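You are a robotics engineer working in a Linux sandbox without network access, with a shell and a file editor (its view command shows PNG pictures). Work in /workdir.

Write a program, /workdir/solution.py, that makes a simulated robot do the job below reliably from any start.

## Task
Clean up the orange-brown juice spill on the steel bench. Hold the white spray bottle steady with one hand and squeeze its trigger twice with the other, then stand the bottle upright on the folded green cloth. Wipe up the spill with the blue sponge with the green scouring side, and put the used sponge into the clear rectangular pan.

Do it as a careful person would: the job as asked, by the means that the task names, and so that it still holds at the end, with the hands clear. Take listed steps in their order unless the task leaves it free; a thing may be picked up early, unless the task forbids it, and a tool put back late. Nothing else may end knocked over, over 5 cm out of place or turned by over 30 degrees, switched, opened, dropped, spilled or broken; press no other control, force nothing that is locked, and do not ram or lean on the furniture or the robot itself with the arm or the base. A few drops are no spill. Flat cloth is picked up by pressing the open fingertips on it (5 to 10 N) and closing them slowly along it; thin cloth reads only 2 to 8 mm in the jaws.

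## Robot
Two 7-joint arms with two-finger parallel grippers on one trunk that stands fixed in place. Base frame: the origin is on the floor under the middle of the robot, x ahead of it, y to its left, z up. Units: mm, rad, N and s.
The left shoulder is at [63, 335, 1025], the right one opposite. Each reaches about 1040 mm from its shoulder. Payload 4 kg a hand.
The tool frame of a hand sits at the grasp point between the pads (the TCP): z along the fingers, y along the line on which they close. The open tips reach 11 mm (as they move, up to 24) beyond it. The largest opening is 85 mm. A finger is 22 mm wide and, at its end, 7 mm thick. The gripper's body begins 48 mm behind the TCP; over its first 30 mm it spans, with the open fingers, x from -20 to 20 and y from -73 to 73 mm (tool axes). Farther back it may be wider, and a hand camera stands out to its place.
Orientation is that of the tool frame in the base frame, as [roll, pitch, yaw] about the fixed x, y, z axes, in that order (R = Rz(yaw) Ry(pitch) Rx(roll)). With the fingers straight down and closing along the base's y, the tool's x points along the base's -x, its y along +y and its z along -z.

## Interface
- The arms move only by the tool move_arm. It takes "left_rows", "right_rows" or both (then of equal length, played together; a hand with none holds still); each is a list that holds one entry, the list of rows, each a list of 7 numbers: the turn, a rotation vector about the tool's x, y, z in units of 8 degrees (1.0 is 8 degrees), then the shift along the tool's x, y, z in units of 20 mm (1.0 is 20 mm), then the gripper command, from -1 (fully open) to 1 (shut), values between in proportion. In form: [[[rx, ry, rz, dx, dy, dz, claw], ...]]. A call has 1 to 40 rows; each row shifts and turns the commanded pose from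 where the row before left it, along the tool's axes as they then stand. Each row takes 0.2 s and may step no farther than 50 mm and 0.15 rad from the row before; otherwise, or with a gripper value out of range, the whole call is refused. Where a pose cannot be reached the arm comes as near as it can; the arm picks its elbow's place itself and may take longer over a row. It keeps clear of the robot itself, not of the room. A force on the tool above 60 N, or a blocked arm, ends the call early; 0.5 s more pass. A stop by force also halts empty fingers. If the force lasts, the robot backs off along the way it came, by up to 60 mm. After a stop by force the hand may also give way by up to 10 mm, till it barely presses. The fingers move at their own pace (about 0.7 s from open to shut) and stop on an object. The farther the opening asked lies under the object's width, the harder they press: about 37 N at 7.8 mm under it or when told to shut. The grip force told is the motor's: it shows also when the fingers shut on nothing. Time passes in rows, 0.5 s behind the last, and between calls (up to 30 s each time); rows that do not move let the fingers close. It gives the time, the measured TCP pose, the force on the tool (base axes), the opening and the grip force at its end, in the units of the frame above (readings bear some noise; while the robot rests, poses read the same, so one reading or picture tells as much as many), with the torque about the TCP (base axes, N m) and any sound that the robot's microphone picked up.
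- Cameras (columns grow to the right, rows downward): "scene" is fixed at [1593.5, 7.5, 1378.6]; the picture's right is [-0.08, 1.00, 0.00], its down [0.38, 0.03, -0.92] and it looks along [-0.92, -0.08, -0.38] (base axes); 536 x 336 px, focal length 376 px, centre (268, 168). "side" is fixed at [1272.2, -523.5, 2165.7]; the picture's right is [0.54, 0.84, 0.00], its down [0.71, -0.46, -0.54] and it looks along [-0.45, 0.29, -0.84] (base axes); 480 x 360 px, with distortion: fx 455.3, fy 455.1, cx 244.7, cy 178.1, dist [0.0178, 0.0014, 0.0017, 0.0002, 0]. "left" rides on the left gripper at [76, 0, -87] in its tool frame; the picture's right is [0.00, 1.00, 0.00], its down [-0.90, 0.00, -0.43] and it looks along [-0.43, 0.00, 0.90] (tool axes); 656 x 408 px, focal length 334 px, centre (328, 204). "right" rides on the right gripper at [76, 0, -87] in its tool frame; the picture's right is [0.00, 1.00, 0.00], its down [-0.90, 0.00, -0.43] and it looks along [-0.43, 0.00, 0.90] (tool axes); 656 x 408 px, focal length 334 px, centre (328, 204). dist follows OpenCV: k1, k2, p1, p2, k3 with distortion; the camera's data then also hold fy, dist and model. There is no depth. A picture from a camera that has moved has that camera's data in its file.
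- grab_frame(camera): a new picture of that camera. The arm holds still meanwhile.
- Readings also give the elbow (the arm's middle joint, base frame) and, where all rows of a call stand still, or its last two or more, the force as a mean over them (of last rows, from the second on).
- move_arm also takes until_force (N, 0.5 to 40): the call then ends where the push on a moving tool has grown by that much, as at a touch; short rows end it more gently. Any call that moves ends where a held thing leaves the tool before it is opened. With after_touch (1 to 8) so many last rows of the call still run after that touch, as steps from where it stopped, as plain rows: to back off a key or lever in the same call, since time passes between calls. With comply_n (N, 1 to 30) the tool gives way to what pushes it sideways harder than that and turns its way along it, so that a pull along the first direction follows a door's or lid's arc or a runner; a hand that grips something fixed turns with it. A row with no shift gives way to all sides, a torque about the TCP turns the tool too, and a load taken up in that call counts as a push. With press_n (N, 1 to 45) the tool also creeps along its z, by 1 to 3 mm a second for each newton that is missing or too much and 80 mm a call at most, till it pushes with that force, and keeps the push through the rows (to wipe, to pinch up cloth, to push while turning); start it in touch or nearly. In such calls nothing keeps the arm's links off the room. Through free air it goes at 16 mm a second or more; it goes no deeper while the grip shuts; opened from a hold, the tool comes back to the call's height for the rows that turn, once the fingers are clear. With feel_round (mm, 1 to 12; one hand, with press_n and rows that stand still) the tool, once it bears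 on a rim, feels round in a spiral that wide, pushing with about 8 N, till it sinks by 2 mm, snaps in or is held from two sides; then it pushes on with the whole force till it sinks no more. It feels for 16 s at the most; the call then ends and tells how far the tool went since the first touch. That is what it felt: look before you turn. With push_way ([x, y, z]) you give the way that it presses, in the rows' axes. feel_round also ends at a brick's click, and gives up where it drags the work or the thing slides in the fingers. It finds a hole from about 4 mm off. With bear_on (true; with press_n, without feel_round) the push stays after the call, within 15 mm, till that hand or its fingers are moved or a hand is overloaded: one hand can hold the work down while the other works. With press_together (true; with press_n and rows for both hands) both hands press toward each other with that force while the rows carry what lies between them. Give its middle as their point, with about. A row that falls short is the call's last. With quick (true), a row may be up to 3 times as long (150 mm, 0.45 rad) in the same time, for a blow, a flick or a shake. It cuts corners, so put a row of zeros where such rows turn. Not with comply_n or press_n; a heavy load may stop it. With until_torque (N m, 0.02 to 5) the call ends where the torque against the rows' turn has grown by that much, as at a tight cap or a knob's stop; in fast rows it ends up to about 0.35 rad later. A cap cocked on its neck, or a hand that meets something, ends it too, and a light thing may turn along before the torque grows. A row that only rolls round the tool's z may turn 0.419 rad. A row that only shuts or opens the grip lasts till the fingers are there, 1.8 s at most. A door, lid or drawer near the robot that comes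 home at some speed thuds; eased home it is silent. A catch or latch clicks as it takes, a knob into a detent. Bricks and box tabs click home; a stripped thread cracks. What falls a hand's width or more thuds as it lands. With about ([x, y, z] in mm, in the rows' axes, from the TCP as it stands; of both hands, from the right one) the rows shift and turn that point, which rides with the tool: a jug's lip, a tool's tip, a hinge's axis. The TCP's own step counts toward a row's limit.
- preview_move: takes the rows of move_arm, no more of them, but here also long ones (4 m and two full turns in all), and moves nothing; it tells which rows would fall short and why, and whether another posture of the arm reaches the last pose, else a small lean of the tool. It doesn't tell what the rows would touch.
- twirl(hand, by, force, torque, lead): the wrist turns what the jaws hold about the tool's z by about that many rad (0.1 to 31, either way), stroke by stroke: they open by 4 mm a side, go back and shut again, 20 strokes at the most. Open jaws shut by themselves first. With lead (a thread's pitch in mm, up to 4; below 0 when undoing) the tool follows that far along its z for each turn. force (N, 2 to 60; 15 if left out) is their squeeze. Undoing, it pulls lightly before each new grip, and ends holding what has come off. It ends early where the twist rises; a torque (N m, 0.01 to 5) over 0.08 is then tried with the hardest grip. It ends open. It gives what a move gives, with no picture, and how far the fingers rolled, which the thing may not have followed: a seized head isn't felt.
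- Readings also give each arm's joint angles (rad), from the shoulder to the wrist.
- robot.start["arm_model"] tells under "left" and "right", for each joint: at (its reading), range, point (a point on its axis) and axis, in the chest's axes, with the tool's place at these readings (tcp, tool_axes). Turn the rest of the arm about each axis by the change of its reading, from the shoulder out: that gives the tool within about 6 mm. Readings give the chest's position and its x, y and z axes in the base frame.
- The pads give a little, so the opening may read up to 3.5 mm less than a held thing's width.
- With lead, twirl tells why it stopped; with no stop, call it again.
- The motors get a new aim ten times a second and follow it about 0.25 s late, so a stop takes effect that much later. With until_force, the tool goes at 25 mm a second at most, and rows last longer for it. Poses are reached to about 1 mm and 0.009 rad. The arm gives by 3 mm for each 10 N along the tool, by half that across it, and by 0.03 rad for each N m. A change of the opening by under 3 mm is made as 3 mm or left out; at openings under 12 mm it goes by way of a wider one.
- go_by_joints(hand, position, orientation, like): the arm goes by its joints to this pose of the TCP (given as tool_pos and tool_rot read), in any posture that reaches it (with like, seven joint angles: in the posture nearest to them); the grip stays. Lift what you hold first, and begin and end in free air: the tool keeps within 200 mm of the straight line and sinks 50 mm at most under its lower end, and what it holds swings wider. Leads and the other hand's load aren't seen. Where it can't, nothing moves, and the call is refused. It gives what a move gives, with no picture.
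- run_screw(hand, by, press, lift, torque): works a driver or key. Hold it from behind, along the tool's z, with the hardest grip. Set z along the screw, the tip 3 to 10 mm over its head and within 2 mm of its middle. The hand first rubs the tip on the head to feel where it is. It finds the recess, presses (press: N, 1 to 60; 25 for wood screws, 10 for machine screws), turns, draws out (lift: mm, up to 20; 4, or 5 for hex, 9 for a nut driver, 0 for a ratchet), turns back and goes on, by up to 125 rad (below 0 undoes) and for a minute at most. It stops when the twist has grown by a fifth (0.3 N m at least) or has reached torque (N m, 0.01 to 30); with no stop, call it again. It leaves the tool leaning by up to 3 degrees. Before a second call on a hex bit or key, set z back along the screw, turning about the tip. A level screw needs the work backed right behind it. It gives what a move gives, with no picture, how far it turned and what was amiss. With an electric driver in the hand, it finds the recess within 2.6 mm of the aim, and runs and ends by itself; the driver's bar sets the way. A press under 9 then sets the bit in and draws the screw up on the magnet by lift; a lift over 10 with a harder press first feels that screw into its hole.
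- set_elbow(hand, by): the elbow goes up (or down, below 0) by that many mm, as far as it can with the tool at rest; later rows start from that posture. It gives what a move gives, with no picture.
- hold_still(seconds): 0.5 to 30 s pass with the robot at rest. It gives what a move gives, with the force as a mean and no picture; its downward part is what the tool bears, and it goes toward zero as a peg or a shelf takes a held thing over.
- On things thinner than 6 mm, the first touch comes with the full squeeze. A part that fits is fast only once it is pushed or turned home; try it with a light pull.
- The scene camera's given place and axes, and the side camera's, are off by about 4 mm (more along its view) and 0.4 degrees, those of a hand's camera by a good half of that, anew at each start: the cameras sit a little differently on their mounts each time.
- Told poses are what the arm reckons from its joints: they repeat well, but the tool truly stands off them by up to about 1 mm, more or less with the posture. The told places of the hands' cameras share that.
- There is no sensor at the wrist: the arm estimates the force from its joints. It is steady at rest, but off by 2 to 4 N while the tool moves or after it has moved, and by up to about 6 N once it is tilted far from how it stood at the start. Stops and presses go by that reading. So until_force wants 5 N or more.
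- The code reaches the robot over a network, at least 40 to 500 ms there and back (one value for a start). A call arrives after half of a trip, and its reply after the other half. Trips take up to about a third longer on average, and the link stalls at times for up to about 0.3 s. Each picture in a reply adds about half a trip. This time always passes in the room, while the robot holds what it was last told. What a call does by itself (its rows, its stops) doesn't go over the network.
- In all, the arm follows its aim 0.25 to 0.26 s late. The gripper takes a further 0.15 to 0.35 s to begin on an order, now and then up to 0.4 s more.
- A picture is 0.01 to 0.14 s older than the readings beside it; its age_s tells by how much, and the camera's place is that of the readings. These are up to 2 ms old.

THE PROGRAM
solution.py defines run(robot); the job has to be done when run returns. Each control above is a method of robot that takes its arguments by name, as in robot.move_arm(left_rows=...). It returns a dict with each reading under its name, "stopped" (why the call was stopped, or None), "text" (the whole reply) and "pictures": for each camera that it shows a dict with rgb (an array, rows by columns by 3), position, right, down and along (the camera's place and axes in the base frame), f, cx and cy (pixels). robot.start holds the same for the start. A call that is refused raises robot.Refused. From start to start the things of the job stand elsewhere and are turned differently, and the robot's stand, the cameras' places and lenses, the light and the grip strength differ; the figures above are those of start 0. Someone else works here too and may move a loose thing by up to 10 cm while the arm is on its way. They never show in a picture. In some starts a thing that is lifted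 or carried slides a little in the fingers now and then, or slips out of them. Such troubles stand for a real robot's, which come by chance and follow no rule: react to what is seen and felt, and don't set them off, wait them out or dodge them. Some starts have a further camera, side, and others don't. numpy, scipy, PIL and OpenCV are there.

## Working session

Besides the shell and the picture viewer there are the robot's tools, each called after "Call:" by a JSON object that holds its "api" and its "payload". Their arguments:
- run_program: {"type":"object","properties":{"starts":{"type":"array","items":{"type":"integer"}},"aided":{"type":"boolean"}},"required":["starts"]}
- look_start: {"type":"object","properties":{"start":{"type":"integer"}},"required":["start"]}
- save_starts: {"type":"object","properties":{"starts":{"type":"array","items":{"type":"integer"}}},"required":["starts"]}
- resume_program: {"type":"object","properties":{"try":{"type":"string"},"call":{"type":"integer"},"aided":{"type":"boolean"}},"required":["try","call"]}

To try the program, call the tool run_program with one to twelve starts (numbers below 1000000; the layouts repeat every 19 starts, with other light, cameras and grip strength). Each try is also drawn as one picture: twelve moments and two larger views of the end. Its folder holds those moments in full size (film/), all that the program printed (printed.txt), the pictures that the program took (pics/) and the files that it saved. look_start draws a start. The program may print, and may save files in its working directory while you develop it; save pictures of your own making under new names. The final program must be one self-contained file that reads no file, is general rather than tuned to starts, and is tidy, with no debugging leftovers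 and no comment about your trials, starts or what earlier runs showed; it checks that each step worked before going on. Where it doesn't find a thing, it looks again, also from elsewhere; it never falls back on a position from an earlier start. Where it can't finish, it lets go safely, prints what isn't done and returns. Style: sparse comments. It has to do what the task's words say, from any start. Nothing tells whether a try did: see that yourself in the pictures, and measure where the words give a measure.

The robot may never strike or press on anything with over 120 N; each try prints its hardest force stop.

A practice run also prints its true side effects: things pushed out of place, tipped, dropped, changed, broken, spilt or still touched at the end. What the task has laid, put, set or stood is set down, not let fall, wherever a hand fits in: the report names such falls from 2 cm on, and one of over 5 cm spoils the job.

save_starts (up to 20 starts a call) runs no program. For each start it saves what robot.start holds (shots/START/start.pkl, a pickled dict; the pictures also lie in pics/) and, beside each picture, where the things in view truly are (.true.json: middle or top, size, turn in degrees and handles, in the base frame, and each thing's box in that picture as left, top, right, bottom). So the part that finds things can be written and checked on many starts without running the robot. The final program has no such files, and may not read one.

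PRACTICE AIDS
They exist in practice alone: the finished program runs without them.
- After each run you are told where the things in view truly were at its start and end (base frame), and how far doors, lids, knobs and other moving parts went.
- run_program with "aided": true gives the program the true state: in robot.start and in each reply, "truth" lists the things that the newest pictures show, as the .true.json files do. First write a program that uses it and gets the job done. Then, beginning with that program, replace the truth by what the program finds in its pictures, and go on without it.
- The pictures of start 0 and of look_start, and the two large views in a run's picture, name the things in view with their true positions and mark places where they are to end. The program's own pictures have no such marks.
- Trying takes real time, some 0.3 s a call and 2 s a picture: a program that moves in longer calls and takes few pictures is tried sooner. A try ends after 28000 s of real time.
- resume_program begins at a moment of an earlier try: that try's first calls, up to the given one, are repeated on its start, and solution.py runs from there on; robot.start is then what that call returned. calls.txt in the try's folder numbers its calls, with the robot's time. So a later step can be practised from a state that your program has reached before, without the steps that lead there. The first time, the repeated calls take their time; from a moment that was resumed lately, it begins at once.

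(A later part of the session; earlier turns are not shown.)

```bash
cd /workdir && ./build.sh && awk 'length>120' src/*.py; wc -l src/*.py solution.py; cat src/d_job.py
```

```text
   119 src/a_geom.py
   523 src/b_vision.py
   346 src/c_arm.py
   814 src/d_job.py
  1802 solution.py
  3604 total


# ---------------------------------------------------------------- the job

SHAPES = {"sponge": SPONGE, "cloth": CLOTH, "pan": PAN}
LEAST_SCORE = {"bottle": 0.28, "cloth": 0.42, "pan": 0.17, "sponge": 0.52}
CARRY = 50                      # a carried thing's height over the bench: it clears the sponge and the cloth
SKIM = 6                        # drawn by its neck, the bottle tips unless the hand bears most of its weight
BEHIND, STEEP, IN_FRONT = tool(-12, 0, 101, 0, 13), tool(-14, 0, 95, 0, 23), yaw(180) @ tool(-12, 0, 95, 0, 12)
NECK = tool(-3, 0, 190, 0, 4)
SPONGE_GRIP, SPONGE_FREE = 48, 73       # openings
NECK_LOOSE, NECK_FREE = 44, 48

# The openings to come in and to grip with, and the widths of a good hold.
# Jaws told to shut on the bottle's body would shoot it out by its tapered shoulder if it slid.
Jaws = namedtuple("Jaws", "free shut widths")
ON_BODY, ON_NECK, ON_SPONGE = Jaws(85, 48, (54, 60)), Jaws(NECK_FREE, 0, (24, 32)), Jaws(85, SPONGE_GRIP, (0, 85))
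Errand = namedtuple("Errand", "grip target lift jaws")

STATIONS = [(650, 280, 1200, 0, 65), (470, 380, 1200, -45, 15), (500, 230, 1250, 0, 35), (600, 480, 1200, 10, 55),
            (700, 200, 1220, -15, 50)]
POSTS = [(470, 380, 1200), (540, 430, 1220), (600, 340, 1250), (420, 480, 1250)]
ATTEMPTS = 16
FAULTS = (Trouble, ArithmeticError, ValueError, cv2.error)


def heading_of(T):
    """The heading of a tool pose with its camera on top."""
    return bearing(T[:3, 0] + T[:3, 2])


def bottle_approach(arm, grasp):
    """Two poses to look from and the grasp, beginning as far off as the arm comfortably can."""
    ways = [[raised(backed(grasp, first), up), backed(grasp, second), grasp]
            for first, up, second in ((140, 120, 100), (110, 70, 100), (78, 85, 78))]
    return min(enumerate(ways), key=lambda w: 0.5 * w[0] + max(map(arm.chain.strain, w[1][:2])))[1]


def sponge_approach(grasp):
    return [raised(backed(grasp, 70), 70), raised(grasp, 50), grasp]


def sponge_grip(lean, skew=0, cant=0):
    """The tool in the sponge's frame: leaning along it, turned off its length, and leaning sideways."""
    return yaw(skew) @ shift(0, 0, 34 - abs(cant) / 5) @ roll(cant) @ tool(0, 0, 0, 0, 90 - lean)


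def swung(A, B):
    """The way from one tool pose to another that turns through the forward headings."""
    middle = shift(*(A[:3, 3] + B[:3, 3]) / 2) @ yaw((heading_of(B) - heading_of(A)) / 2) @ shift(*-A[:3, 3]) @ A
    return [A, middle, B]


def pinch_way(bottle, height=202):
    """The trigger hand's way to where its fingers lie round the neck and the trigger."""
    pinch = bottle @ tool(11.5, 0, height, 90, 0)
    return [backed(pinch, 170), backed(pinch, 90), pinch]


def lowest_point(bottle):
    """Where the edge of the bottle's base is lowest."""
    down = -bottle[2, :2] * (54, 29)
    return apply(bottle, [*(down * (54, 29) / max(np.linalg.norm(down), 1e-6)), 0])


def righting_way(bottle, turned, lean, cant):
    """The hand's way down to the lying bottle's neck, and round the edge of its base until it hangs upright."""
    edge = shift(*lowest_point(bottle)) @ yaw(bearing(bottle[:3, 2]))
    neck = shift(188, 0, np.linalg.norm((bottle - edge)[:3, 3]))
    grasp = backed(neck @ roll(cant) @ tool(0, 0, 0, 0, 90 + lean), 3 + abs(cant) / 5)
    tilts = np.linspace(math.degrees(math.asin(bottle[2, 2])), 90, 10)
    lifts = np.interp(range(10), (0, 3, 6, 9), (0, 4, 8, CARRY))
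    arc = [raised(edge, lifts[k]) @ yaw(turned * ramp(k, 1, 6)) @ pitch(-tilts[k]) @ grasp for k in range(10)]
    return [raised(backed(arc[0], 80), 90), backed(arc[0], 60), *arc]


def cheapest(choices, count):
    return sorted((c for c in choices if np.isfinite(c[0])), key=lambda c: c[0])[:count]


def best_plan(plans):
    return min(((arm, plan) for arm, plan in plans if plan), key=lambda p: p[1].cost, default=(None, None))


class Job:
    def __init__(self, robot):
        self.link = Link(robot)
        self.left, self.right = self.arms = Arm(self.link, "left"), Arm(self.link, "right")
        self.left.other, self.right.other = self.right, self.left
        self.offsets = {arm: camera_offset(View(robot.start["pictures"][arm.side]), arm.pose, arm.opening)
                        for arm in self.arms}
        self.body_grips = [(0, self.left, BEHIND), (3, self.left, STEEP), (4, self.right, BEHIND),      # with ranks
                           (5, self.right, STEEP), (6, self.right, IN_FRONT), (8, self.left, IN_FRONT)]
        self.seen, self.spill = {}, None
        self.views, self.bottle_views = [], []      # of the last survey; of the bottle where it now stands
        self.squeezes, self.lifted, self.wiped = 0, False, False

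    # ------------------------------------------------------------ where things are

    def where(self, name):
        return next((arm.pose @ arm.hold for arm in self.arms if arm.held == name), self.seen.get(name))

    def boxes(self, *but):
        boxes = [box_of(self.where(name), SHAPES[name]) for name in SHAPES if name in self.seen and name not in but]
        if "bottle" not in self.seen:
            return boxes + [Box(np.eye(4), (540, -200, 0), (1100, 750, BENCH + 290))]
        return boxes + ([] if "bottle" in but else boxes_of_bottle(self.where("bottle")))

    def look(self):
        """Views from the hands; the bottle fills the picture of one that holds it."""
        blinds = [placed(self.where("bottle"), BOTTLE_BALLS)] if "bottle" in self.seen else []
        blinds += [placed(self.where("sponge"), SPONGE_BALLS) for arm in self.arms if arm.held == "sponge"]
        views = []
        for arm in self.arms:
            if arm.held != "bottle":
                picture = self.link.call("grab_frame", camera=arm.side)["pictures"][arm.side]
                other = arm.other.balls()
                hands = np.vstack([arm.balls(), other])
                views.append(View(picture, hands, np.vstack([other, *blinds]), self.offsets[arm]))
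        return views

    def find(self, name, views, known, near=None):
        """The thing's pose, anywhere or around an earlier pose, or None."""
        if name == "bottle":
            score, pose = self.find_bottle(views, near)
        elif name == "cloth":
            score, pose = find_cloth(views, near)
        elif name == "pan":
            score, pose = find_pan(views, near)
        elif "cloth" in known and "pan" in known:
            score, pose = find_sponge(views, known["cloth"], known["pan"], near)
        else:
            return None
        if score < LEAST_SCORE[name]:
            return None
        if near is None or name == "bottle":
            return pose
        alike = [pose @ yaw(angle) for angle in range(0, 360, 90 if name == "cloth" else 180)]
        return min(alike, key=lambda T: gap(T, near)[1])

    def find_bottle(self, views, near):
        """The bottle standing, or else fallen near where it last was: the score and the pose."""
        heights = (0, CLOTH[2]) if self.lifted else (0,)
        if near is None:
            found = [find_standing_bottle(views, height) for height in heights]
        else:
            found = [refind_bottle(views, heights, near)]
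        if self.seen and best_of(found)[0] < 0.35:
            fallen = find_fallen_bottle(views, self.seen["bottle"])
            if fallen[0] > 0.35:
                found.append(fallen)
        return best_of(found)

    def survey(self):
        """Finds everything afresh, looking from more places while something is missing."""
        self.views, found = [], {}
        for count, (x, y, z, heading, dip) in enumerate(STATIONS):
            for arm in self.arms:
                arm.go([(0, tool(x, arm.out * y, z, arm.out * heading, dip))], self.boxes())
                if arm.opening > 5:
                    arm.grip(0)
            self.views += self.look()
            if count == 0:
                continue
            for name in LEAST_SCORE:
                for near in (None, self.seen[name]) if self.seen else (None,):
                    pose = found[name] if name in found else self.find(name, self.views, found, near)
                    if pose is not None:
                        found[name] = pose
            if self.spill is None:
                self.spill = find_spill(self.views)
            if "bottle" in found and lies(found["bottle"]):       # it may hide things until it stands again
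                found = {**self.seen, **found}
            missing = [name for name in LEAST_SCORE if name not in found] + ["spill"] * (self.spill is None)
            if not missing:
                self.seen, self.bottle_views = found, list(self.views)
                return
        raise Trouble("could not find the " + " and the ".join(missing))

    def relocate(self, name):
        """Looks at a thing again; tells whether it still lies as it did."""
        before, views = self.seen[name], self.look()
        pose = self.find(name, views, self.seen, before)
        if pose is None:
            raise Trouble(f"the {name} is not where it was")
        if name == "bottle":
            pose = self.merge_bottle_views(views, before, pose)
        self.seen[name] = pose
        distance, angle = gap(pose, before)
        return distance < 16 and angle < 12

    def merge_bottle_views(self, views, before, fresh):
        """The bottle's pose from these views and the earlier ones, unless these alone put it clearly elsewhere."""
        self.bottle_views = self.bottle_views[-6:] + views
        joint = refit_bottle(self.bottle_views, before)[1]
        agreed, alone = (BottleFit(views, T).quality(T) for T in (joint, fresh))
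        if max(gap(joint, fresh)) < 8 or agreed > 0.8 * alone:
            return joint
        self.bottle_views = views
        return fresh

    def watch(self, arm, name, posts=()):
        """Takes a hand out of the way, or to one of the given posts, with its camera on a thing."""
        choices = []
        for cost, post in enumerate([*posts, *((x, arm.out * y, z) for x, y, z in POSTS)]):
            d = self.where(name)[:3, 3] - post
            dip = math.degrees(math.atan2(-d[2], math.hypot(d[0], d[1]))) - 18
            choices.append((cost, tool(*post, bearing(d), dip)))
        arm.go(choices, self.boxes())

    def free_spots(self, name):
        """Places where the thing may be set down: where it is, and bare steel in line with the spill."""
        middle = self.spill.mean(0)
        grid = Grid((middle[0] - 60, middle[0] + 21), (middle[1] + 120, 520), BENCH, 40)
        disc = np.array([[(x, y, 0) for x in range(-60, 61, 12) for y in range(-60, 61, 12) if math.hypot(x, y) < 62]])
        spots = [self.where(name)[:2, 3]]
        for point in grid.points.reshape(-1, 3):
            bare = np.max([v.sample(np.float32(v.plain), point + disc) for v in self.views], 0).mean()
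            if bare > 0.93 and clearance(point[None] + 10 * UP, 80, self.boxes(name)) > 0:
                spots.append(point[:2])
        return spots

    # ------------------------------------------------------------ handling

    def set_down(self, arm, target):
        """Lowers the load toward the tool's target pose until it bears on something; tells whether it does."""
        for _ in range(3):
            stopped = arm.follow([raised(target, -10)], step=4, until_force=8 if arm.held == "bottle" else 5)
            self.check_hold(arm)
            if not stopped or arm.pose[2, 3] < target[2, 3] + 12:
                break
        return bool(stopped)

    def check_hold(self, arm):
        """Raises Trouble if the load has left the hand, or has slid so far that the jaws have moved."""
        name, slipped = arm.held, "left the tool" in (self.link.readings["stopped"] or "")
        give = 1.2 if name == "bottle" else 2.5
        if slipped or abs(arm.opening - arm.width) > give or arm.read("grasp_force") < 1.5:
            arm.settle()
        moved = abs(arm.opening - arm.width) > give
        if arm.opening < 20 or arm.read("grasp_force") < 1.5:
            self.seen[name], arm.held = arm.pose @ arm.hold, None
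            raise Trouble(f"the {name} is not in the hand")
        if moved or slipped:
            arm.width = arm.opening
            if name == "bottle" and moved:
                arm.hold = arm.hold @ shift(0, 0, BENCH - lowest_point(self.where(name))[2])
            raise Trouble(f"the {name} has slid in the hand")

    def refit_held_bottle(self, arm):
        """Measures how the bottle sits in the hand with the other hand's camera."""
        views = self.look()
        fit = refit_bottle(views, self.where("bottle"), held_moves(arm.pose))
        if fit[0] < 0.5:
            fit = best_of([fit, find_held_bottle(views, arm.pose, self.where("bottle"))])
        if fit[0] < LEAST_SCORE["bottle"]:
            raise Trouble("the bottle is not to be seen in the hand")
        arm.hold = np.linalg.inv(arm.pose) @ fit[1]

    def routes(self, arm, end):
        """Ways (cost, tool poses) for the load to a tool pose; the bottle goes round the sponge where it can."""
        start, middle, _ = swung(arm.pose, end)
        if arm.held != "bottle":
            return [(0, [middle, end])]
        routes, foot = [], (middle @ arm.hold)[0, 3]
        for aside in [0] + [x - foot for x in (650, 700, 750, 800)]:
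            way = [shift(aside, 0, 0) @ middle, end]
            feet = np.array([(T @ arm.hold - self.seen["sponge"])[:2, 3] for T in in_steps([start, *way], 15, 10)])
            routes.append((abs(aside) / 100 + 4 * ramp(np.linalg.norm(feet, axis=1).min(), 115, 55), way))
        return cheapest(routes, 3)

    def plan_carrying(self, arm, ways):
        """The plan for the best of the ways (cost, tool poses), with a route from here to its beginning, or None."""
        choices = [(cost + detour, route + way[1:], None)
                   for cost, way in ways for detour, route in self.routes(arm, way[0])]
        return arm.plan(choices, self.boxes(arm.held), here=True, heavy=arm.held == "bottle")

    def carry(self, arm, *way):
        step, angle = (8, 2) if arm.held == "bottle" else (16, 3.5)
        try:
            arm.move(*way, step=step, angle=angle)
        finally:
            self.check_hold(arm)

    def let_go(self, arm, opening=85):
        """Opens the hand round a thing that stands, and draws back."""
        name, pose, arm.held = arm.held, arm.pose @ arm.hold, None
        height = CLOTH[2] if name == "bottle" and pose[2, 3] > BENCH + CLOTH[2] / 2 else 0
        self.seen[name] = standing(*pose[:2, 3], bearing(pose[:3, 0]), height)
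        if name == "sponge":
            arm.grip(opening)
            arm.move(raised(arm.pose, 45), step=12)
        elif arm.opening < 36:
            self.leave_neck(arm)
        else:
            arm.grip(opening)
            arm.move(*bottle_approach(arm, arm.pose)[1::-1], step=18)

    def leave_neck(self, arm):
< truncated lines 307-524 >
...ld_bottle(left)
        if self.squeezes < 2:
            raise Trouble("the trigger did not give")

    def upright(self, arm):
        """The tool's pose in which the held bottle stands upright at the carrying height."""
        bottle = self.where("bottle")
        return standing(*bottle[:2, 3], bearing(bottle[:3, 0]), CARRY + 6) @ np.linalg.inv(arm.hold)

    def stand_bottle(self):
        arm = self.left
        self.carry(arm, self.upright(arm))
        for _ in range(4):
            plan = self.plan_carrying(arm, self.stands(np.linalg.inv(arm.hold)))
            if not plan:
                raise Trouble("the cloth is out of reach")
            self.carry(arm, *plan.way[:2])
            x, y = self.seen["cloth"][:2, 3]
            posts = [(x - 150, y - 330, 1220), (x - 200, y - 400, 1220), (500, min(y - 450, 0), 1200)]
            self.watch(self.right, "cloth", posts)
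            self.refit_held_bottle(arm)
            if self.relocate("cloth"):
                down = standing(*self.seen["cloth"][:2, 3], bearing(self.where("bottle")[:3, 0]), CLOTH[2])
                down = down @ np.linalg.inv(arm.hold)
                self.carry(arm, raised(down, CARRY - CLOTH[2] - 8))
                if not self.set_down(arm, down):
                    raise Trouble("the cloth was not felt under the bottle")
                self.let_go(arm)
                self.relocate("bottle")
                self.relocate("cloth")
                self.watch(self.right, "pan")
                self.watch(arm, "sponge")
                self.relocate("pan")
                return
        raise Trouble("the cloth does not keep still")

    def bottle_stands(self):
        foot = np.linalg.inv(self.seen["cloth"]) @ self.seen["bottle"]
        return np.abs(foot[:2, 3]).max() < 35 and foot[2, 2] > 0.98

    def use_bottle(self):
        self.take_bottle()
        if self.squeezes < 2:
            self.spray()
        self.stand_bottle()

    # ------------------------------------------------------------ the sponge

    def wipes(self, wet, grip):
        """Ways (cost, tool poses) to take the sponge round the wet points and inward over them."""
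        choices, boxes = [], self.boxes("sponge")
        balls = np.vstack([SPONGE_BALLS, placed(grip, hand_balls(SPONGE_GRIP))])
        turns = np.radians(np.arange(180, 1261, 30))
        spiral = np.column_stack([np.cos(turns), np.sin(turns)]) * np.minimum(1, np.linspace(2, 0, len(turns)))[:, None]
        for heading in range(-60, 76, 15):
            local = apply(yaw(-heading), np.column_stack([wet, np.zeros(len(wet))]))[:, :2]
            middle, half = (local.max(0) + local.min(0)) / 2, np.maximum(np.ptp(local, axis=0) / 2 - (16, 4), 18)
            way, cramped = [], 0
            for offset in spiral * half:
                for share in np.linspace(1, 0, 6):
                    sponge = standing(0, 0, heading) @ shift(*(middle + share * offset), 0)
                    if clearance(apply(sponge, balls[:, :3]), balls[:, 3], boxes) > 5:
                        break
                way.append(sponge @ grip)
                cramped += (1 - share) / 2
            choices.append((abs(heading - 15) / 60 + cramped + self.right.effort(way[:12], boxes, SPONGE_GRIP), way))
        return cheapest(choices, 10)

    def entries(self, grip):
        """Ways (cost, tool poses) to set the sponge on the pan's floor with room to open the fingers."""
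        choices, pan, strain = [], self.seen["pan"], self.right.chain.strain
        to_pan, outline = np.linalg.inv(pan), hand_outline(SPONGE_FREE)
        corners = np.array([(x, y, 0) for x in (-SPONGE[0], SPONGE[0]) for y in (-SPONGE[1], SPONGE[1])])
        styles = itertools.product(range(-90, 91, 10), range(-20, 11, 5), (0, -8, 8), (0, 6, 12))
        for heading, tilt, cant, ahead in styles:
            sponge = standing(*pan[:2, 3], heading) @ shift(ahead, 0, 0) @ roll(cant) @ pitch(-tilt)
            sponge = raised(sponge, BENCH + 4 - apply(sponge, corners)[:, 2].min())
            down = sponge @ grip
            room = min(room_in_pan(apply(to_pan @ down, outline)), room_in_pan(apply(to_pan @ sponge, corners)) + 10)
            if room > 2:
                over = raised(down, PAN[2] + 20)
                way = [min((shift(-back, 0, 70) @ over for back in (0, 50)), key=strain), over, down]
                cost = 6 * ramp(room, 14, 2) + abs(tilt) / 15 + abs(cant) / 10 + abs(heading) / 120
                choices.append((cost + max(map(strain, way[:2])), way))
        return cheapest(choices, 20)

    def plan_wiping(self):
        choices, boxes = [], self.boxes("sponge")
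        for lean in (20, 27, 34):
            hold = sponge_grip(lean)
            wipes, entries = self.wipes(self.spill, hold), self.entries(hold)
            for (wipe_cost, wipe), (entry_cost, entry) in itertools.product(wipes[:2], entries[:1]):
                for end, skew in itertools.product((0, 180), (0, -8, 8, -15, 15)):
                    way = sponge_approach(self.seen["sponge"] @ sponge_grip(lean, end + skew))
                    cost = wipe_cost + entry_cost + abs(skew) / 10 + self.right.effort(way, boxes)
                    way += swung(raised(way[-1], CARRY), raised(wipe[0], CARRY)) + wipe[:12:2]
                    way += [raised(wipe[10], 150), entry[0]]
                    choices.append((cost, way, Errand(hold, None, CARRY, ON_SPONGE)))
        if not choices:
            raise Trouble("the spill or the pan is out of reach")
        return self.right.plan(choices, boxes, SPONGE_GRIP)

    def plan_fetching(self):
        """An arm and its plan to bring the sponge to where the right hand takes it easily."""
        sponge, boxes = self.seen["sponge"], self.boxes("sponge")
        targets = [standing(*spot, heading) for spot in self.free_spots("sponge") for heading in range(-30, 61, 15)]
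        efforts = [self.right.effort(sponge_approach(T @ sponge_grip(20)), boxes) for T in targets]
        targets = cheapest([(effort + gap(T, sponge)[0] / 300, T) for effort, T in zip(efforts, targets)], 40)
        styles = list(itertools.product((25, 35, 45), (0, 180), (0, -10, 10, -18, 18), (0, -8, 8, -15, 15)))
        plans = []
        for arm in self.arms:
            grips, choices = [], []
            for lean, end, skew, cant in styles:
                grip = sponge_grip(lean, end + skew, cant)
                cost = lean / 30 + abs(skew) / 10 + abs(cant) / 6 + arm.effort(sponge_approach(sponge @ grip), boxes)
                grips.append((cost, grip, sponge_grip(lean)))
            for (cost, grip, hold), (target_cost, target) in itertools.product(cheapest(grips, 5), targets):
                way, back = sponge_approach(sponge @ grip), sponge_approach(target @ hold)[::-1]
                way += swung(raised(way[-1], CARRY), raised(back[0], CARRY)) + back
                cost += target_cost + arm.effort(back, boxes)
                choices.append((cost, way, Errand(hold, target, CARRY, ON_SPONGE)))
            plans.append((arm, arm.plan(choices, boxes, 85)))
        return best_plan(plans)

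    def take_sponge(self):
        for _ in range(6):
            arm, plan = self.right, self.plan_wiping()
            if not plan:
                arm, plan = self.plan_fetching()
            if self.run_errand(arm, "sponge", plan):
                return
        raise Trouble("the sponge could not be taken")

    def wipe(self):
        arm, wet = self.right, self.spill
        for _ in range(5):
            wipes = self.wipes(wet, np.linalg.inv(arm.hold))
            plan = self.plan_carrying(arm, [(cost, [raised(way[0], CARRY), *way]) for cost, way in wipes])
            if not plan:
                raise Trouble("the spill is out of reach")
            self.carry(arm, *plan.way[:2])
            self.set_down(arm, raised(plan.way[2], 6))
            sunk = arm.pose[2, 3] - plan.way[2][2, 3]
            stopped = arm.follow([raised(T, sunk) for T in plan.way[3:]], step=20, press_n=7,
                                 push_way=(-arm.pose[2, :3]).tolist())
            self.check_hold(arm)
            self.carry(arm, raised(arm.pose, CARRY))
            if stopped:
                raise Trouble(f"the wiping was stopped: {stopped}")
            wet = self.traces()
            if not len(wet):
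                self.wiped = True
                return
        raise Trouble("some juice is left on the bench")

    def traces(self):
        """What is left of the spill, seen from over its near side."""
        arm = self.right
        over = standing(*self.spill.mean(0), bearing(self.where("sponge")[:3, 0]), 130)
        self.carry(arm, raised(arm.pose, 80))
        for back in (110, 150):
            self.carry(arm, over @ shift(-back, 0, 0) @ np.linalg.inv(arm.hold))
            traces = find_traces(self.look(), self.spill)
            if traces is not None:
                return traces
        raise Trouble("the wiped place is not to be seen")

    def stow_sponge(self):
        arm = self.right
        for _ in range(4):
            rise = max(0, BENCH + 165 - arm.pose[2, 3])
            entries = [(cost, swung(raised(arm.pose, rise), way[0]) + way[1:], None)
                       for cost, way in self.entries(np.linalg.inv(arm.hold))]
            plan = arm.plan(entries, self.boxes("sponge", "pan"), here=True)
            if not plan:
                raise Trouble("the pan is out of reach")
            self.carry(arm, *plan.way[:3])
            before = self.seen["pan"]
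            x, y = before[:2, 3]
            self.watch(self.left, "pan", [(x - 80, y + 360, 1130), (x - 120, y + 450, 1180), (560, y + 550, 1200)])
            if self.relocate("pan"):
                self.leave_in_pan(arm, shift(*(self.seen["pan"] - before)[:3, 3]) @ plan.way[-1])
                self.watch(arm, "pan")
                self.relocate("pan")
                self.relocate("sponge")
                return
        raise Trouble("the pan does not keep still")

    def leave_in_pan(self, arm, down):
        """Sets the sponge on the pan's floor, and feels over it that it has not come along with the fingers."""
        self.carry(arm, raised(down, PAN[2] + 20))
        for opening in (SPONGE_FREE, 79, 85):
            self.set_down(arm, down)
            if arm.pose[2, 3] > down[2, 3] + 15:
                raise Trouble("the sponge did not reach the pan's floor")
            self.let_go(arm, opening)
            arm.grip(SPONGE_GRIP)
            if arm.read("grasp_force") < 1.5:
                arm.move(raised(down, PAN[2] + 20), step=15)
                return
            arm.held, arm.width = "sponge", arm.opening
        raise Trouble("the sponge clings to the fingers")

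    def sponge_stowed(self):
        return np.abs((np.linalg.inv(self.seen["pan"]) @ self.seen["sponge"])[:2, 3]).max() < 45

    def use_sponge(self):
        self.take_sponge()
        if not self.wiped:
            self.wipe()
        self.stow_sponge()

    # ------------------------------------------------------------ the whole

    def undone(self):
        """The steps that remain: what they are, and what does them."""
        if not self.seen:
            return [("finding the things, and all after it", self.survey)]
        steps = [(self.squeezes >= 2, "squeezing the trigger twice", self.use_bottle),
                 (self.bottle_stands(), "standing the bottle on the cloth", self.use_bottle),
                 (self.wiped, "wiping up the spill", self.use_sponge),
                 (self.sponge_stowed(), "putting the sponge into the pan", self.use_sponge)]
        return [(words, step) for done, words, step in steps if not done]

    def put_aside(self, arm):
        """Leaves the load on the bench, in a free place if it is off the bench."""
        name = arm.held
        with contextlib.suppress(Trouble):
            self.watch(arm.other, name)
            if name == "bottle":
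                self.refit_held_bottle(arm)
        thing, grip = self.where(name), np.linalg.inv(arm.hold)
        foot = lowest_point(thing) if name == "bottle" else thing[:3, 3]
        if foot[2] < BENCH + (CLOTH[2] + 10 if name == "bottle" else 8):
            lean = math.acos(min(thing[2, 2], 1))
            level = turned_about(arm.pose, foot, np.cross(thing[:3, 2], UP) / np.sinc(lean / math.pi))
            arm.follow([level], step=8, angle=3)
            arm.follow([raised(level, BENCH - foot[2] - 3)], step=4, until_force=6)
            self.let_go(arm)
            return
        level = standing(*thing[:2, 3], bearing(thing[:3, 0]), max(CARRY, thing[2, 3] - BENCH))
        if name == "sponge" and clearance(thing[None, :3, 3], 70, [box_of(self.seen["pan"], PAN)]) < 0:
            level[2, 3] = BENCH + PAN[2] + 30
        choices, height = [], level[2, 3] - BENCH
        for spot, turned in itertools.product(self.free_spots(name)[1:], range(-90, 91, 15)):
            target = standing(*spot, bearing(thing[:3, 0]) + turned)
            leaving = [target @ grip, backed(target @ grip, 80)]
            cost = gap(thing, target)[0] / 200 + abs(turned) / 60
            way = swung(level @ grip, raised(target @ grip, height)) + leaving
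            choices.append((cost + arm.effort(way[2:], self.boxes(name)), way, target))
        plan = arm.plan(choices, self.boxes(name, "pan"), here=True, heavy=name == "bottle")
        self.carry(arm, level @ grip)
        self.shift_to(arm, plan.note if plan else raised(level, -height), height)

    def withdraw(self, arm):
        """Takes an empty hand back from whatever it is near."""
        if "pan" in self.seen and clearance(arm.pose[None, :3, 3], 0, [box_of(self.seen["pan"], PAN)]) < 0:
            arm.grip(SPONGE_FREE)
            arm.follow([raised(arm.pose, PAN[2] + 20)], step=15)
        elif arm.pose[2, 3] < BENCH + 300:
            arm.grip(85)
            arm.follow([backed(arm.pose, 90), raised(backed(arm.pose, 110), 70)], step=18)

    def free_hands(self):
        for arm in sorted(self.arms, key=lambda a: a.held is not None):
            if arm.held:
                self.put_aside(arm)
            else:
                self.withdraw(arm)

    def work(self):
        muddled = False
        for _ in range(ATTEMPTS):
            try:
                if muddled:
                    self.free_hands()
                    self.survey()
                    muddled = False
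                for _, step in self.undone()[:1]:
                    step()
                if not self.undone():
                    print("The job is done.")
                    return
            except FAULTS as fault:
                print(f"Trouble: {fault}.")
                muddled = True
        self.give_up()

    def give_up(self):
        for _ in range(3):
            with contextlib.suppress(*FAULTS):
                self.free_hands()
                break
        print(f"Not done: {'; '.join(words for words, _ in self.undone()) or 'the last check'}.")


def run(robot):
    Job(robot).work()
```

```bash
cd /workdir && sed -n 300,530p src/d_job.py
```

```text
        """Draws the fingers out level, under the trigger, and feels that the bottle has not come along."""
        far, near, grasp = bottle_approach(arm, arm.pose)
        for level in self.seen["bottle"][2, 3] + np.array([185, 181]):
            arm.grip(NECK_LOOSE)
            arm.move(*(raised(T, level - T[2, 3]) for T in (grasp, near)), step=10)
            arm.grip(0)
            if arm.opening < 20:
                arm.move(far, step=18)
                return
            arm.move(grasp, step=8)
        raise Trouble("the bottle clings to the fingers")

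    def take(self, arm, name, plan):
        """Goes in along the plan's first poses, grips and lifts; gives False if the thing has been moved or slips."""
        planned, jaws = np.linalg.inv(self.seen[name]), plan.note.jaws
        arm.grip(jaws.free)
        arm.begin(plan, self.boxes())
        for stage in (1, 2):
            if not self.relocate(name):
                arm.move(plan.way[0])
                return False
            arm.move(self.seen[name] @ planned @ plan.way[stage], step=15)
        grasp = arm.pose
        arm.grip(jaws.shut)
        arm.held, arm.hold, arm.width = name, np.linalg.inv(plan.note.grip), np.clip(arm.opening, *jaws.widths)
        if name == "bottle":
            self.bottle_views, self.lifted = [], True
        try:
            self.check_hold(arm)
            self.carry(arm, raised(grasp, plan.note.lift))
        except Trouble as trouble:
            print(f"Taking it again: {trouble}.")
            if arm.held:
                arm.follow([grasp], step=4, until_force=8)
            arm.held = None
            arm.grip(jaws.free)
            arm.move(*plan.way[1::-1], step=18)
            self.relocate(name)
        return arm.held == name

    def shift_to(self, arm, target, lift):
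        """Carries the load to a pose on the bench and leaves it there."""
        name = arm.held
        end = target @ np.linalg.inv(arm.hold)
        plan = self.plan_carrying(arm, [(0, [raised(end, lift)])]) if lift > SKIM else None
        self.carry(arm, *(plan.way if plan else swung(arm.pose, raised(end, lift))[1:]))
        self.set_down(arm, end)
        self.let_go(arm)
        if name == "sponge":
            arm.move(sponge_approach(end)[0])
        self.relocate(name)

    def run_errand(self, arm, name, plan):
        """Takes the thing, and moves it if the plan has a place for it; tells whether it is now in the hand."""
        if not plan:
            raise Trouble(f"the {name} is out of reach")
        self.watch(arm.other, name)
        if self.take(arm, name, plan) and plan.note.target is not None:
            self.shift_to(arm, plan.note.target, plan.note.lift)
        if not arm.held:
            self.watch(arm, name)
        return arm.held == name

    # ------------------------------------------------------------ the bottle

    def aims(self, grip):
        """Ways (cost, upright tool pose, tilted tool pose) to point the nozzle at the spill."""
        choices, boxes = [], self.boxes("bottle")
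        for heading, tilt in itertools.product(range(-95, -40, 10), (45, 38)):
            bottle = shift(0, 0, CARRY + 54 * math.sin(math.radians(tilt))) @ yaw(heading) @ pitch(tilt)
            nozzle = apply(bottle, NOZZLE)
            hit = nozzle - bottle[:3, 0] * nozzle[2] / bottle[2, 0]
            bottle = shift(*(self.spill.mean(0) - hit[:2]), BENCH) @ bottle
            way = [standing(*bottle[:2, 3], heading, CARRY + 6) @ grip, bottle @ grip]
            effort = self.left.effort(way, boxes, heavy=True) + self.right.effort(pinch_way(bottle), boxes)
            choices.append((abs(heading + 85) / 15 + (45 - tilt) / 10 + effort, way))
        return cheapest(choices, 12)

    def stands(self, grip):
        """Ways (cost, tool poses) to stand the bottle in the middle of the cloth and draw back."""
        choices = []
        for heading in range(-90, 46, 15):
            down = standing(*self.seen["cloth"][:2, 3], heading, CLOTH[2]) @ grip
            way = [raised(down, CARRY - CLOTH[2]), *bottle_approach(self.left, down)[::-1]]
            choices.append((abs(heading + 45) / 60 + self.left.effort(way, self.boxes("bottle"), heavy=True), way))
        return cheapest(choices, 12)

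    def plan_spraying(self):
        boxes, way = self.boxes("bottle"), bottle_approach(self.left, self.seen["bottle"] @ BEHIND)
        aims, stands, effort = self.aims(BEHIND), self.stands(BEHIND), self.left.effort(way, boxes, heavy=True)
        if not aims or not stands:
            raise Trouble(f"the {'cloth' if aims else 'spill'} is out of reach")
        errand = Errand(BEHIND, None, CARRY, ON_BODY)
        choices = [(effort + aim_cost - aims[0][0] + stand_cost - stands[0][0],
                    way + swung(raised(way[-1], CARRY), aim[0]) + aim[::-1] + stand, errand)
                   for (aim_cost, aim), (stand_cost, stand) in itertools.product(aims[:3], stands[:3])]
        return self.left.plan(choices, boxes, 85, heavy=True)

    def turning_targets(self, boxes):
        """Poses (cost, pose) for the bottle; the cheapest are those in which the left hand takes it from behind."""
        def awkwardness(T):
            return min(rank + 2 * arm.effort([backed(T @ grip, 100), T @ grip], boxes, heavy=True)
                       for rank, arm, grip in self.body_grips)

        bottle, targets = self.seen["bottle"], []
        present = awkwardness(bottle)
        for spot, heading in itertools.product(self.free_spots("bottle"), range(-180, 180, 15)):
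            T = standing(*spot, heading)
            (distance, angle), cost = gap(T, bottle), awkwardness(T)
            if distance > 25 or angle > 12:
                targets.append((cost + 8 * (cost > present - 1) + distance / 300 + angle / 200, T))
        return cheapest(targets, None)

    def plan_turning(self):
        """An arm and its plan to turn and shift the bottle: by its body or its neck, lifted or sliding."""
        bottle, boxes = self.seen["bottle"], self.boxes("bottle")
        targets = self.turning_targets(boxes)
        sliding = [(cost + 4, T) for cost, T in targets if self.slides_freely(bottle, T)]
        styles = [(0, arm, grip, ON_BODY, lift, ends)
                  for _, arm, grip in self.body_grips for lift, ends in ((CARRY, targets), (0, sliding))]
        styles += [(extra, arm, yaw(side) @ NECK, ON_NECK, lift, ends) for arm in self.arms
                   for side in range(-90, 91, 45) for extra, lift, ends in ((3, CARRY, targets), (15, SKIM, sliding))]
        plans = []
        for extra, arm, grip, jaws, lift, ends in styles:
            way, choices = bottle_approach(arm, bottle @ grip), []
            first = extra + arm.effort(way, boxes, jaws.free, heavy=lift == CARRY)
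            if np.isinf(first):
                continue
            costs = [(first + cost + arm.effort([backed(T @ grip, 100), T @ grip], boxes, jaws.free, heavy=True), T)
                     for cost, T in ends]
            for cost, target in cheapest(costs, 12):
                back = bottle_approach(arm, target @ grip)[::-1]
                carry = swung(raised(way[-1], lift), raised(back[0], lift))
                choices.append((cost, way + carry + back, Errand(grip, target, lift, jaws)))
            plans.append((arm, arm.plan(choices, boxes, jaws.free, heavy=lift == CARRY)))
        return best_plan(plans)

    def slides_freely(self, start, end):
        """Whether the bottle can be drawn over the bench from one pose to another."""
        line = np.linspace(start[:3, 3], end[:3, 3], 12) + 10 * UP
        wet = np.linalg.norm(line[:, None, :2] - self.spill[::10], axis=-1).min()
        return wet > 70 and clearance(line[2:], 66, self.boxes("bottle")) > 0

    def plan_righting(self):
        boxes = self.boxes("bottle", "cloth")
        ways = [(abs(turned) / 45 + abs(lean) / 15 + abs(cant) / 25, (turned, lean, cant)) for turned, lean, cant
                in itertools.product(range(-150, 151, 30), (-12, 0, 15), (0, -20, 20, -35, 35))]
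        ways = [(cost, righting_way(self.seen["bottle"], *style), style) for cost, style in ways]
        return best_plan((arm, arm.plan([(cost + arm.effort(way, boxes, NECK_FREE), way, style)
                                         for cost, way, style in ways], boxes, NECK_FREE)) for arm in self.arms)

    def right_bottle(self):
        """Stands the fallen bottle up again."""
        arm, plan = self.plan_righting()
        if not plan:
            raise Trouble("the fallen bottle is out of reach")
        self.watch(arm.other, "bottle")
        arm.grip(NECK_FREE)
        arm.begin(plan, self.boxes())
        if self.relocate("bottle"):
            way = righting_way(self.seen["bottle"], *plan.note)
            arm.move(way[1])
            arm.follow(way[2:3], step=5, until_force=8)
            arm.grip(0)
            arm.held, arm.hold, arm.width = "bottle", np.linalg.inv(arm.pose) @ self.seen["bottle"], arm.opening
            self.bottle_views = []
            self.check_hold(arm)
            self.carry(arm, *way[3:])
            self.put_aside(arm)
        self.survey()

    def take_bottle(self):
        for _ in range(8):
            if lies(self.seen["bottle"]):
                self.right_bottle()
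                continue
            arm, plan = self.left, self.plan_spraying()
            if not plan or plan.cost > 8:
                turner, turning = self.plan_turning()
                if turning and (not plan or turning.cost + 5 < plan.cost):
                    arm, plan = turner, turning
            if self.run_errand(arm, "bottle", plan):
                return
        raise Trouble("the bottle could not be taken from behind")

    def squeeze(self):
        """One stroke of the trigger; tells whether it went all the way."""
        arm = self.right
        arm.play([[0, 0, 0, 0, 0, 0, 1 - 2 * width / 85] for width in [*np.linspace(66, 34, 9), 34, 34, 34]])
        full = "click" in self.link.readings["text"] or (40 < arm.opening < 48 and arm.read("grasp_force") > 10)
        self.check_hold(self.left)
        arm.grip(76)
        return full

    def spray(self):
        left, right = self.arms
        aim = self.plan_carrying(left, self.aims(np.linalg.inv(left.hold)))
        if not aim:
            raise Trouble("the bottle cannot be aimed at the spill")
        self.carry(left, *aim.way)
        plan = right.plan([(0, pinch_way(self.where("bottle")), None)], self.boxes("bottle"), 85)
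        if not plan:
            raise Trouble("the trigger is out of reach")
        right.grip(85)
        right.begin(plan, self.boxes())
        self.refit_held_bottle(left)
        for height in (202, 198, 205):
            right.move(pinch_way(self.where("bottle"))[1], step=20)
            self.refit_held_bottle(left)
            right.move(*pinch_way(self.where("bottle"), height)[1:], step=15)
            while self.squeezes < 2 and self.squeeze():
                self.squeezes += 1
            right.grip(85)
            right.move(backed(right.pose, 90), step=15)
            if self.squeezes == 2:
                break
        right.move(backed(right.pose, 80))
        self.refit_held_bottle(left)
        if self.squeezes < 2:
            raise Trouble("the trigger did not give")

    def upright(self, arm):
        """The tool's pose in which the held bottle stands upright at the carrying height."""
        bottle = self.where("bottle")
        return standing(*bottle[:2, 3], bearing(bottle[:3, 0]), CARRY + 6) @ np.linalg.inv(arm.hold)

    def stand_bottle(self):
        arm = self.left
        self.carry(arm, self.upright(arm))
        for _ in range(4):
            plan = self.plan_carrying(arm, self.stands(np.linalg.inv(arm.hold)))
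```

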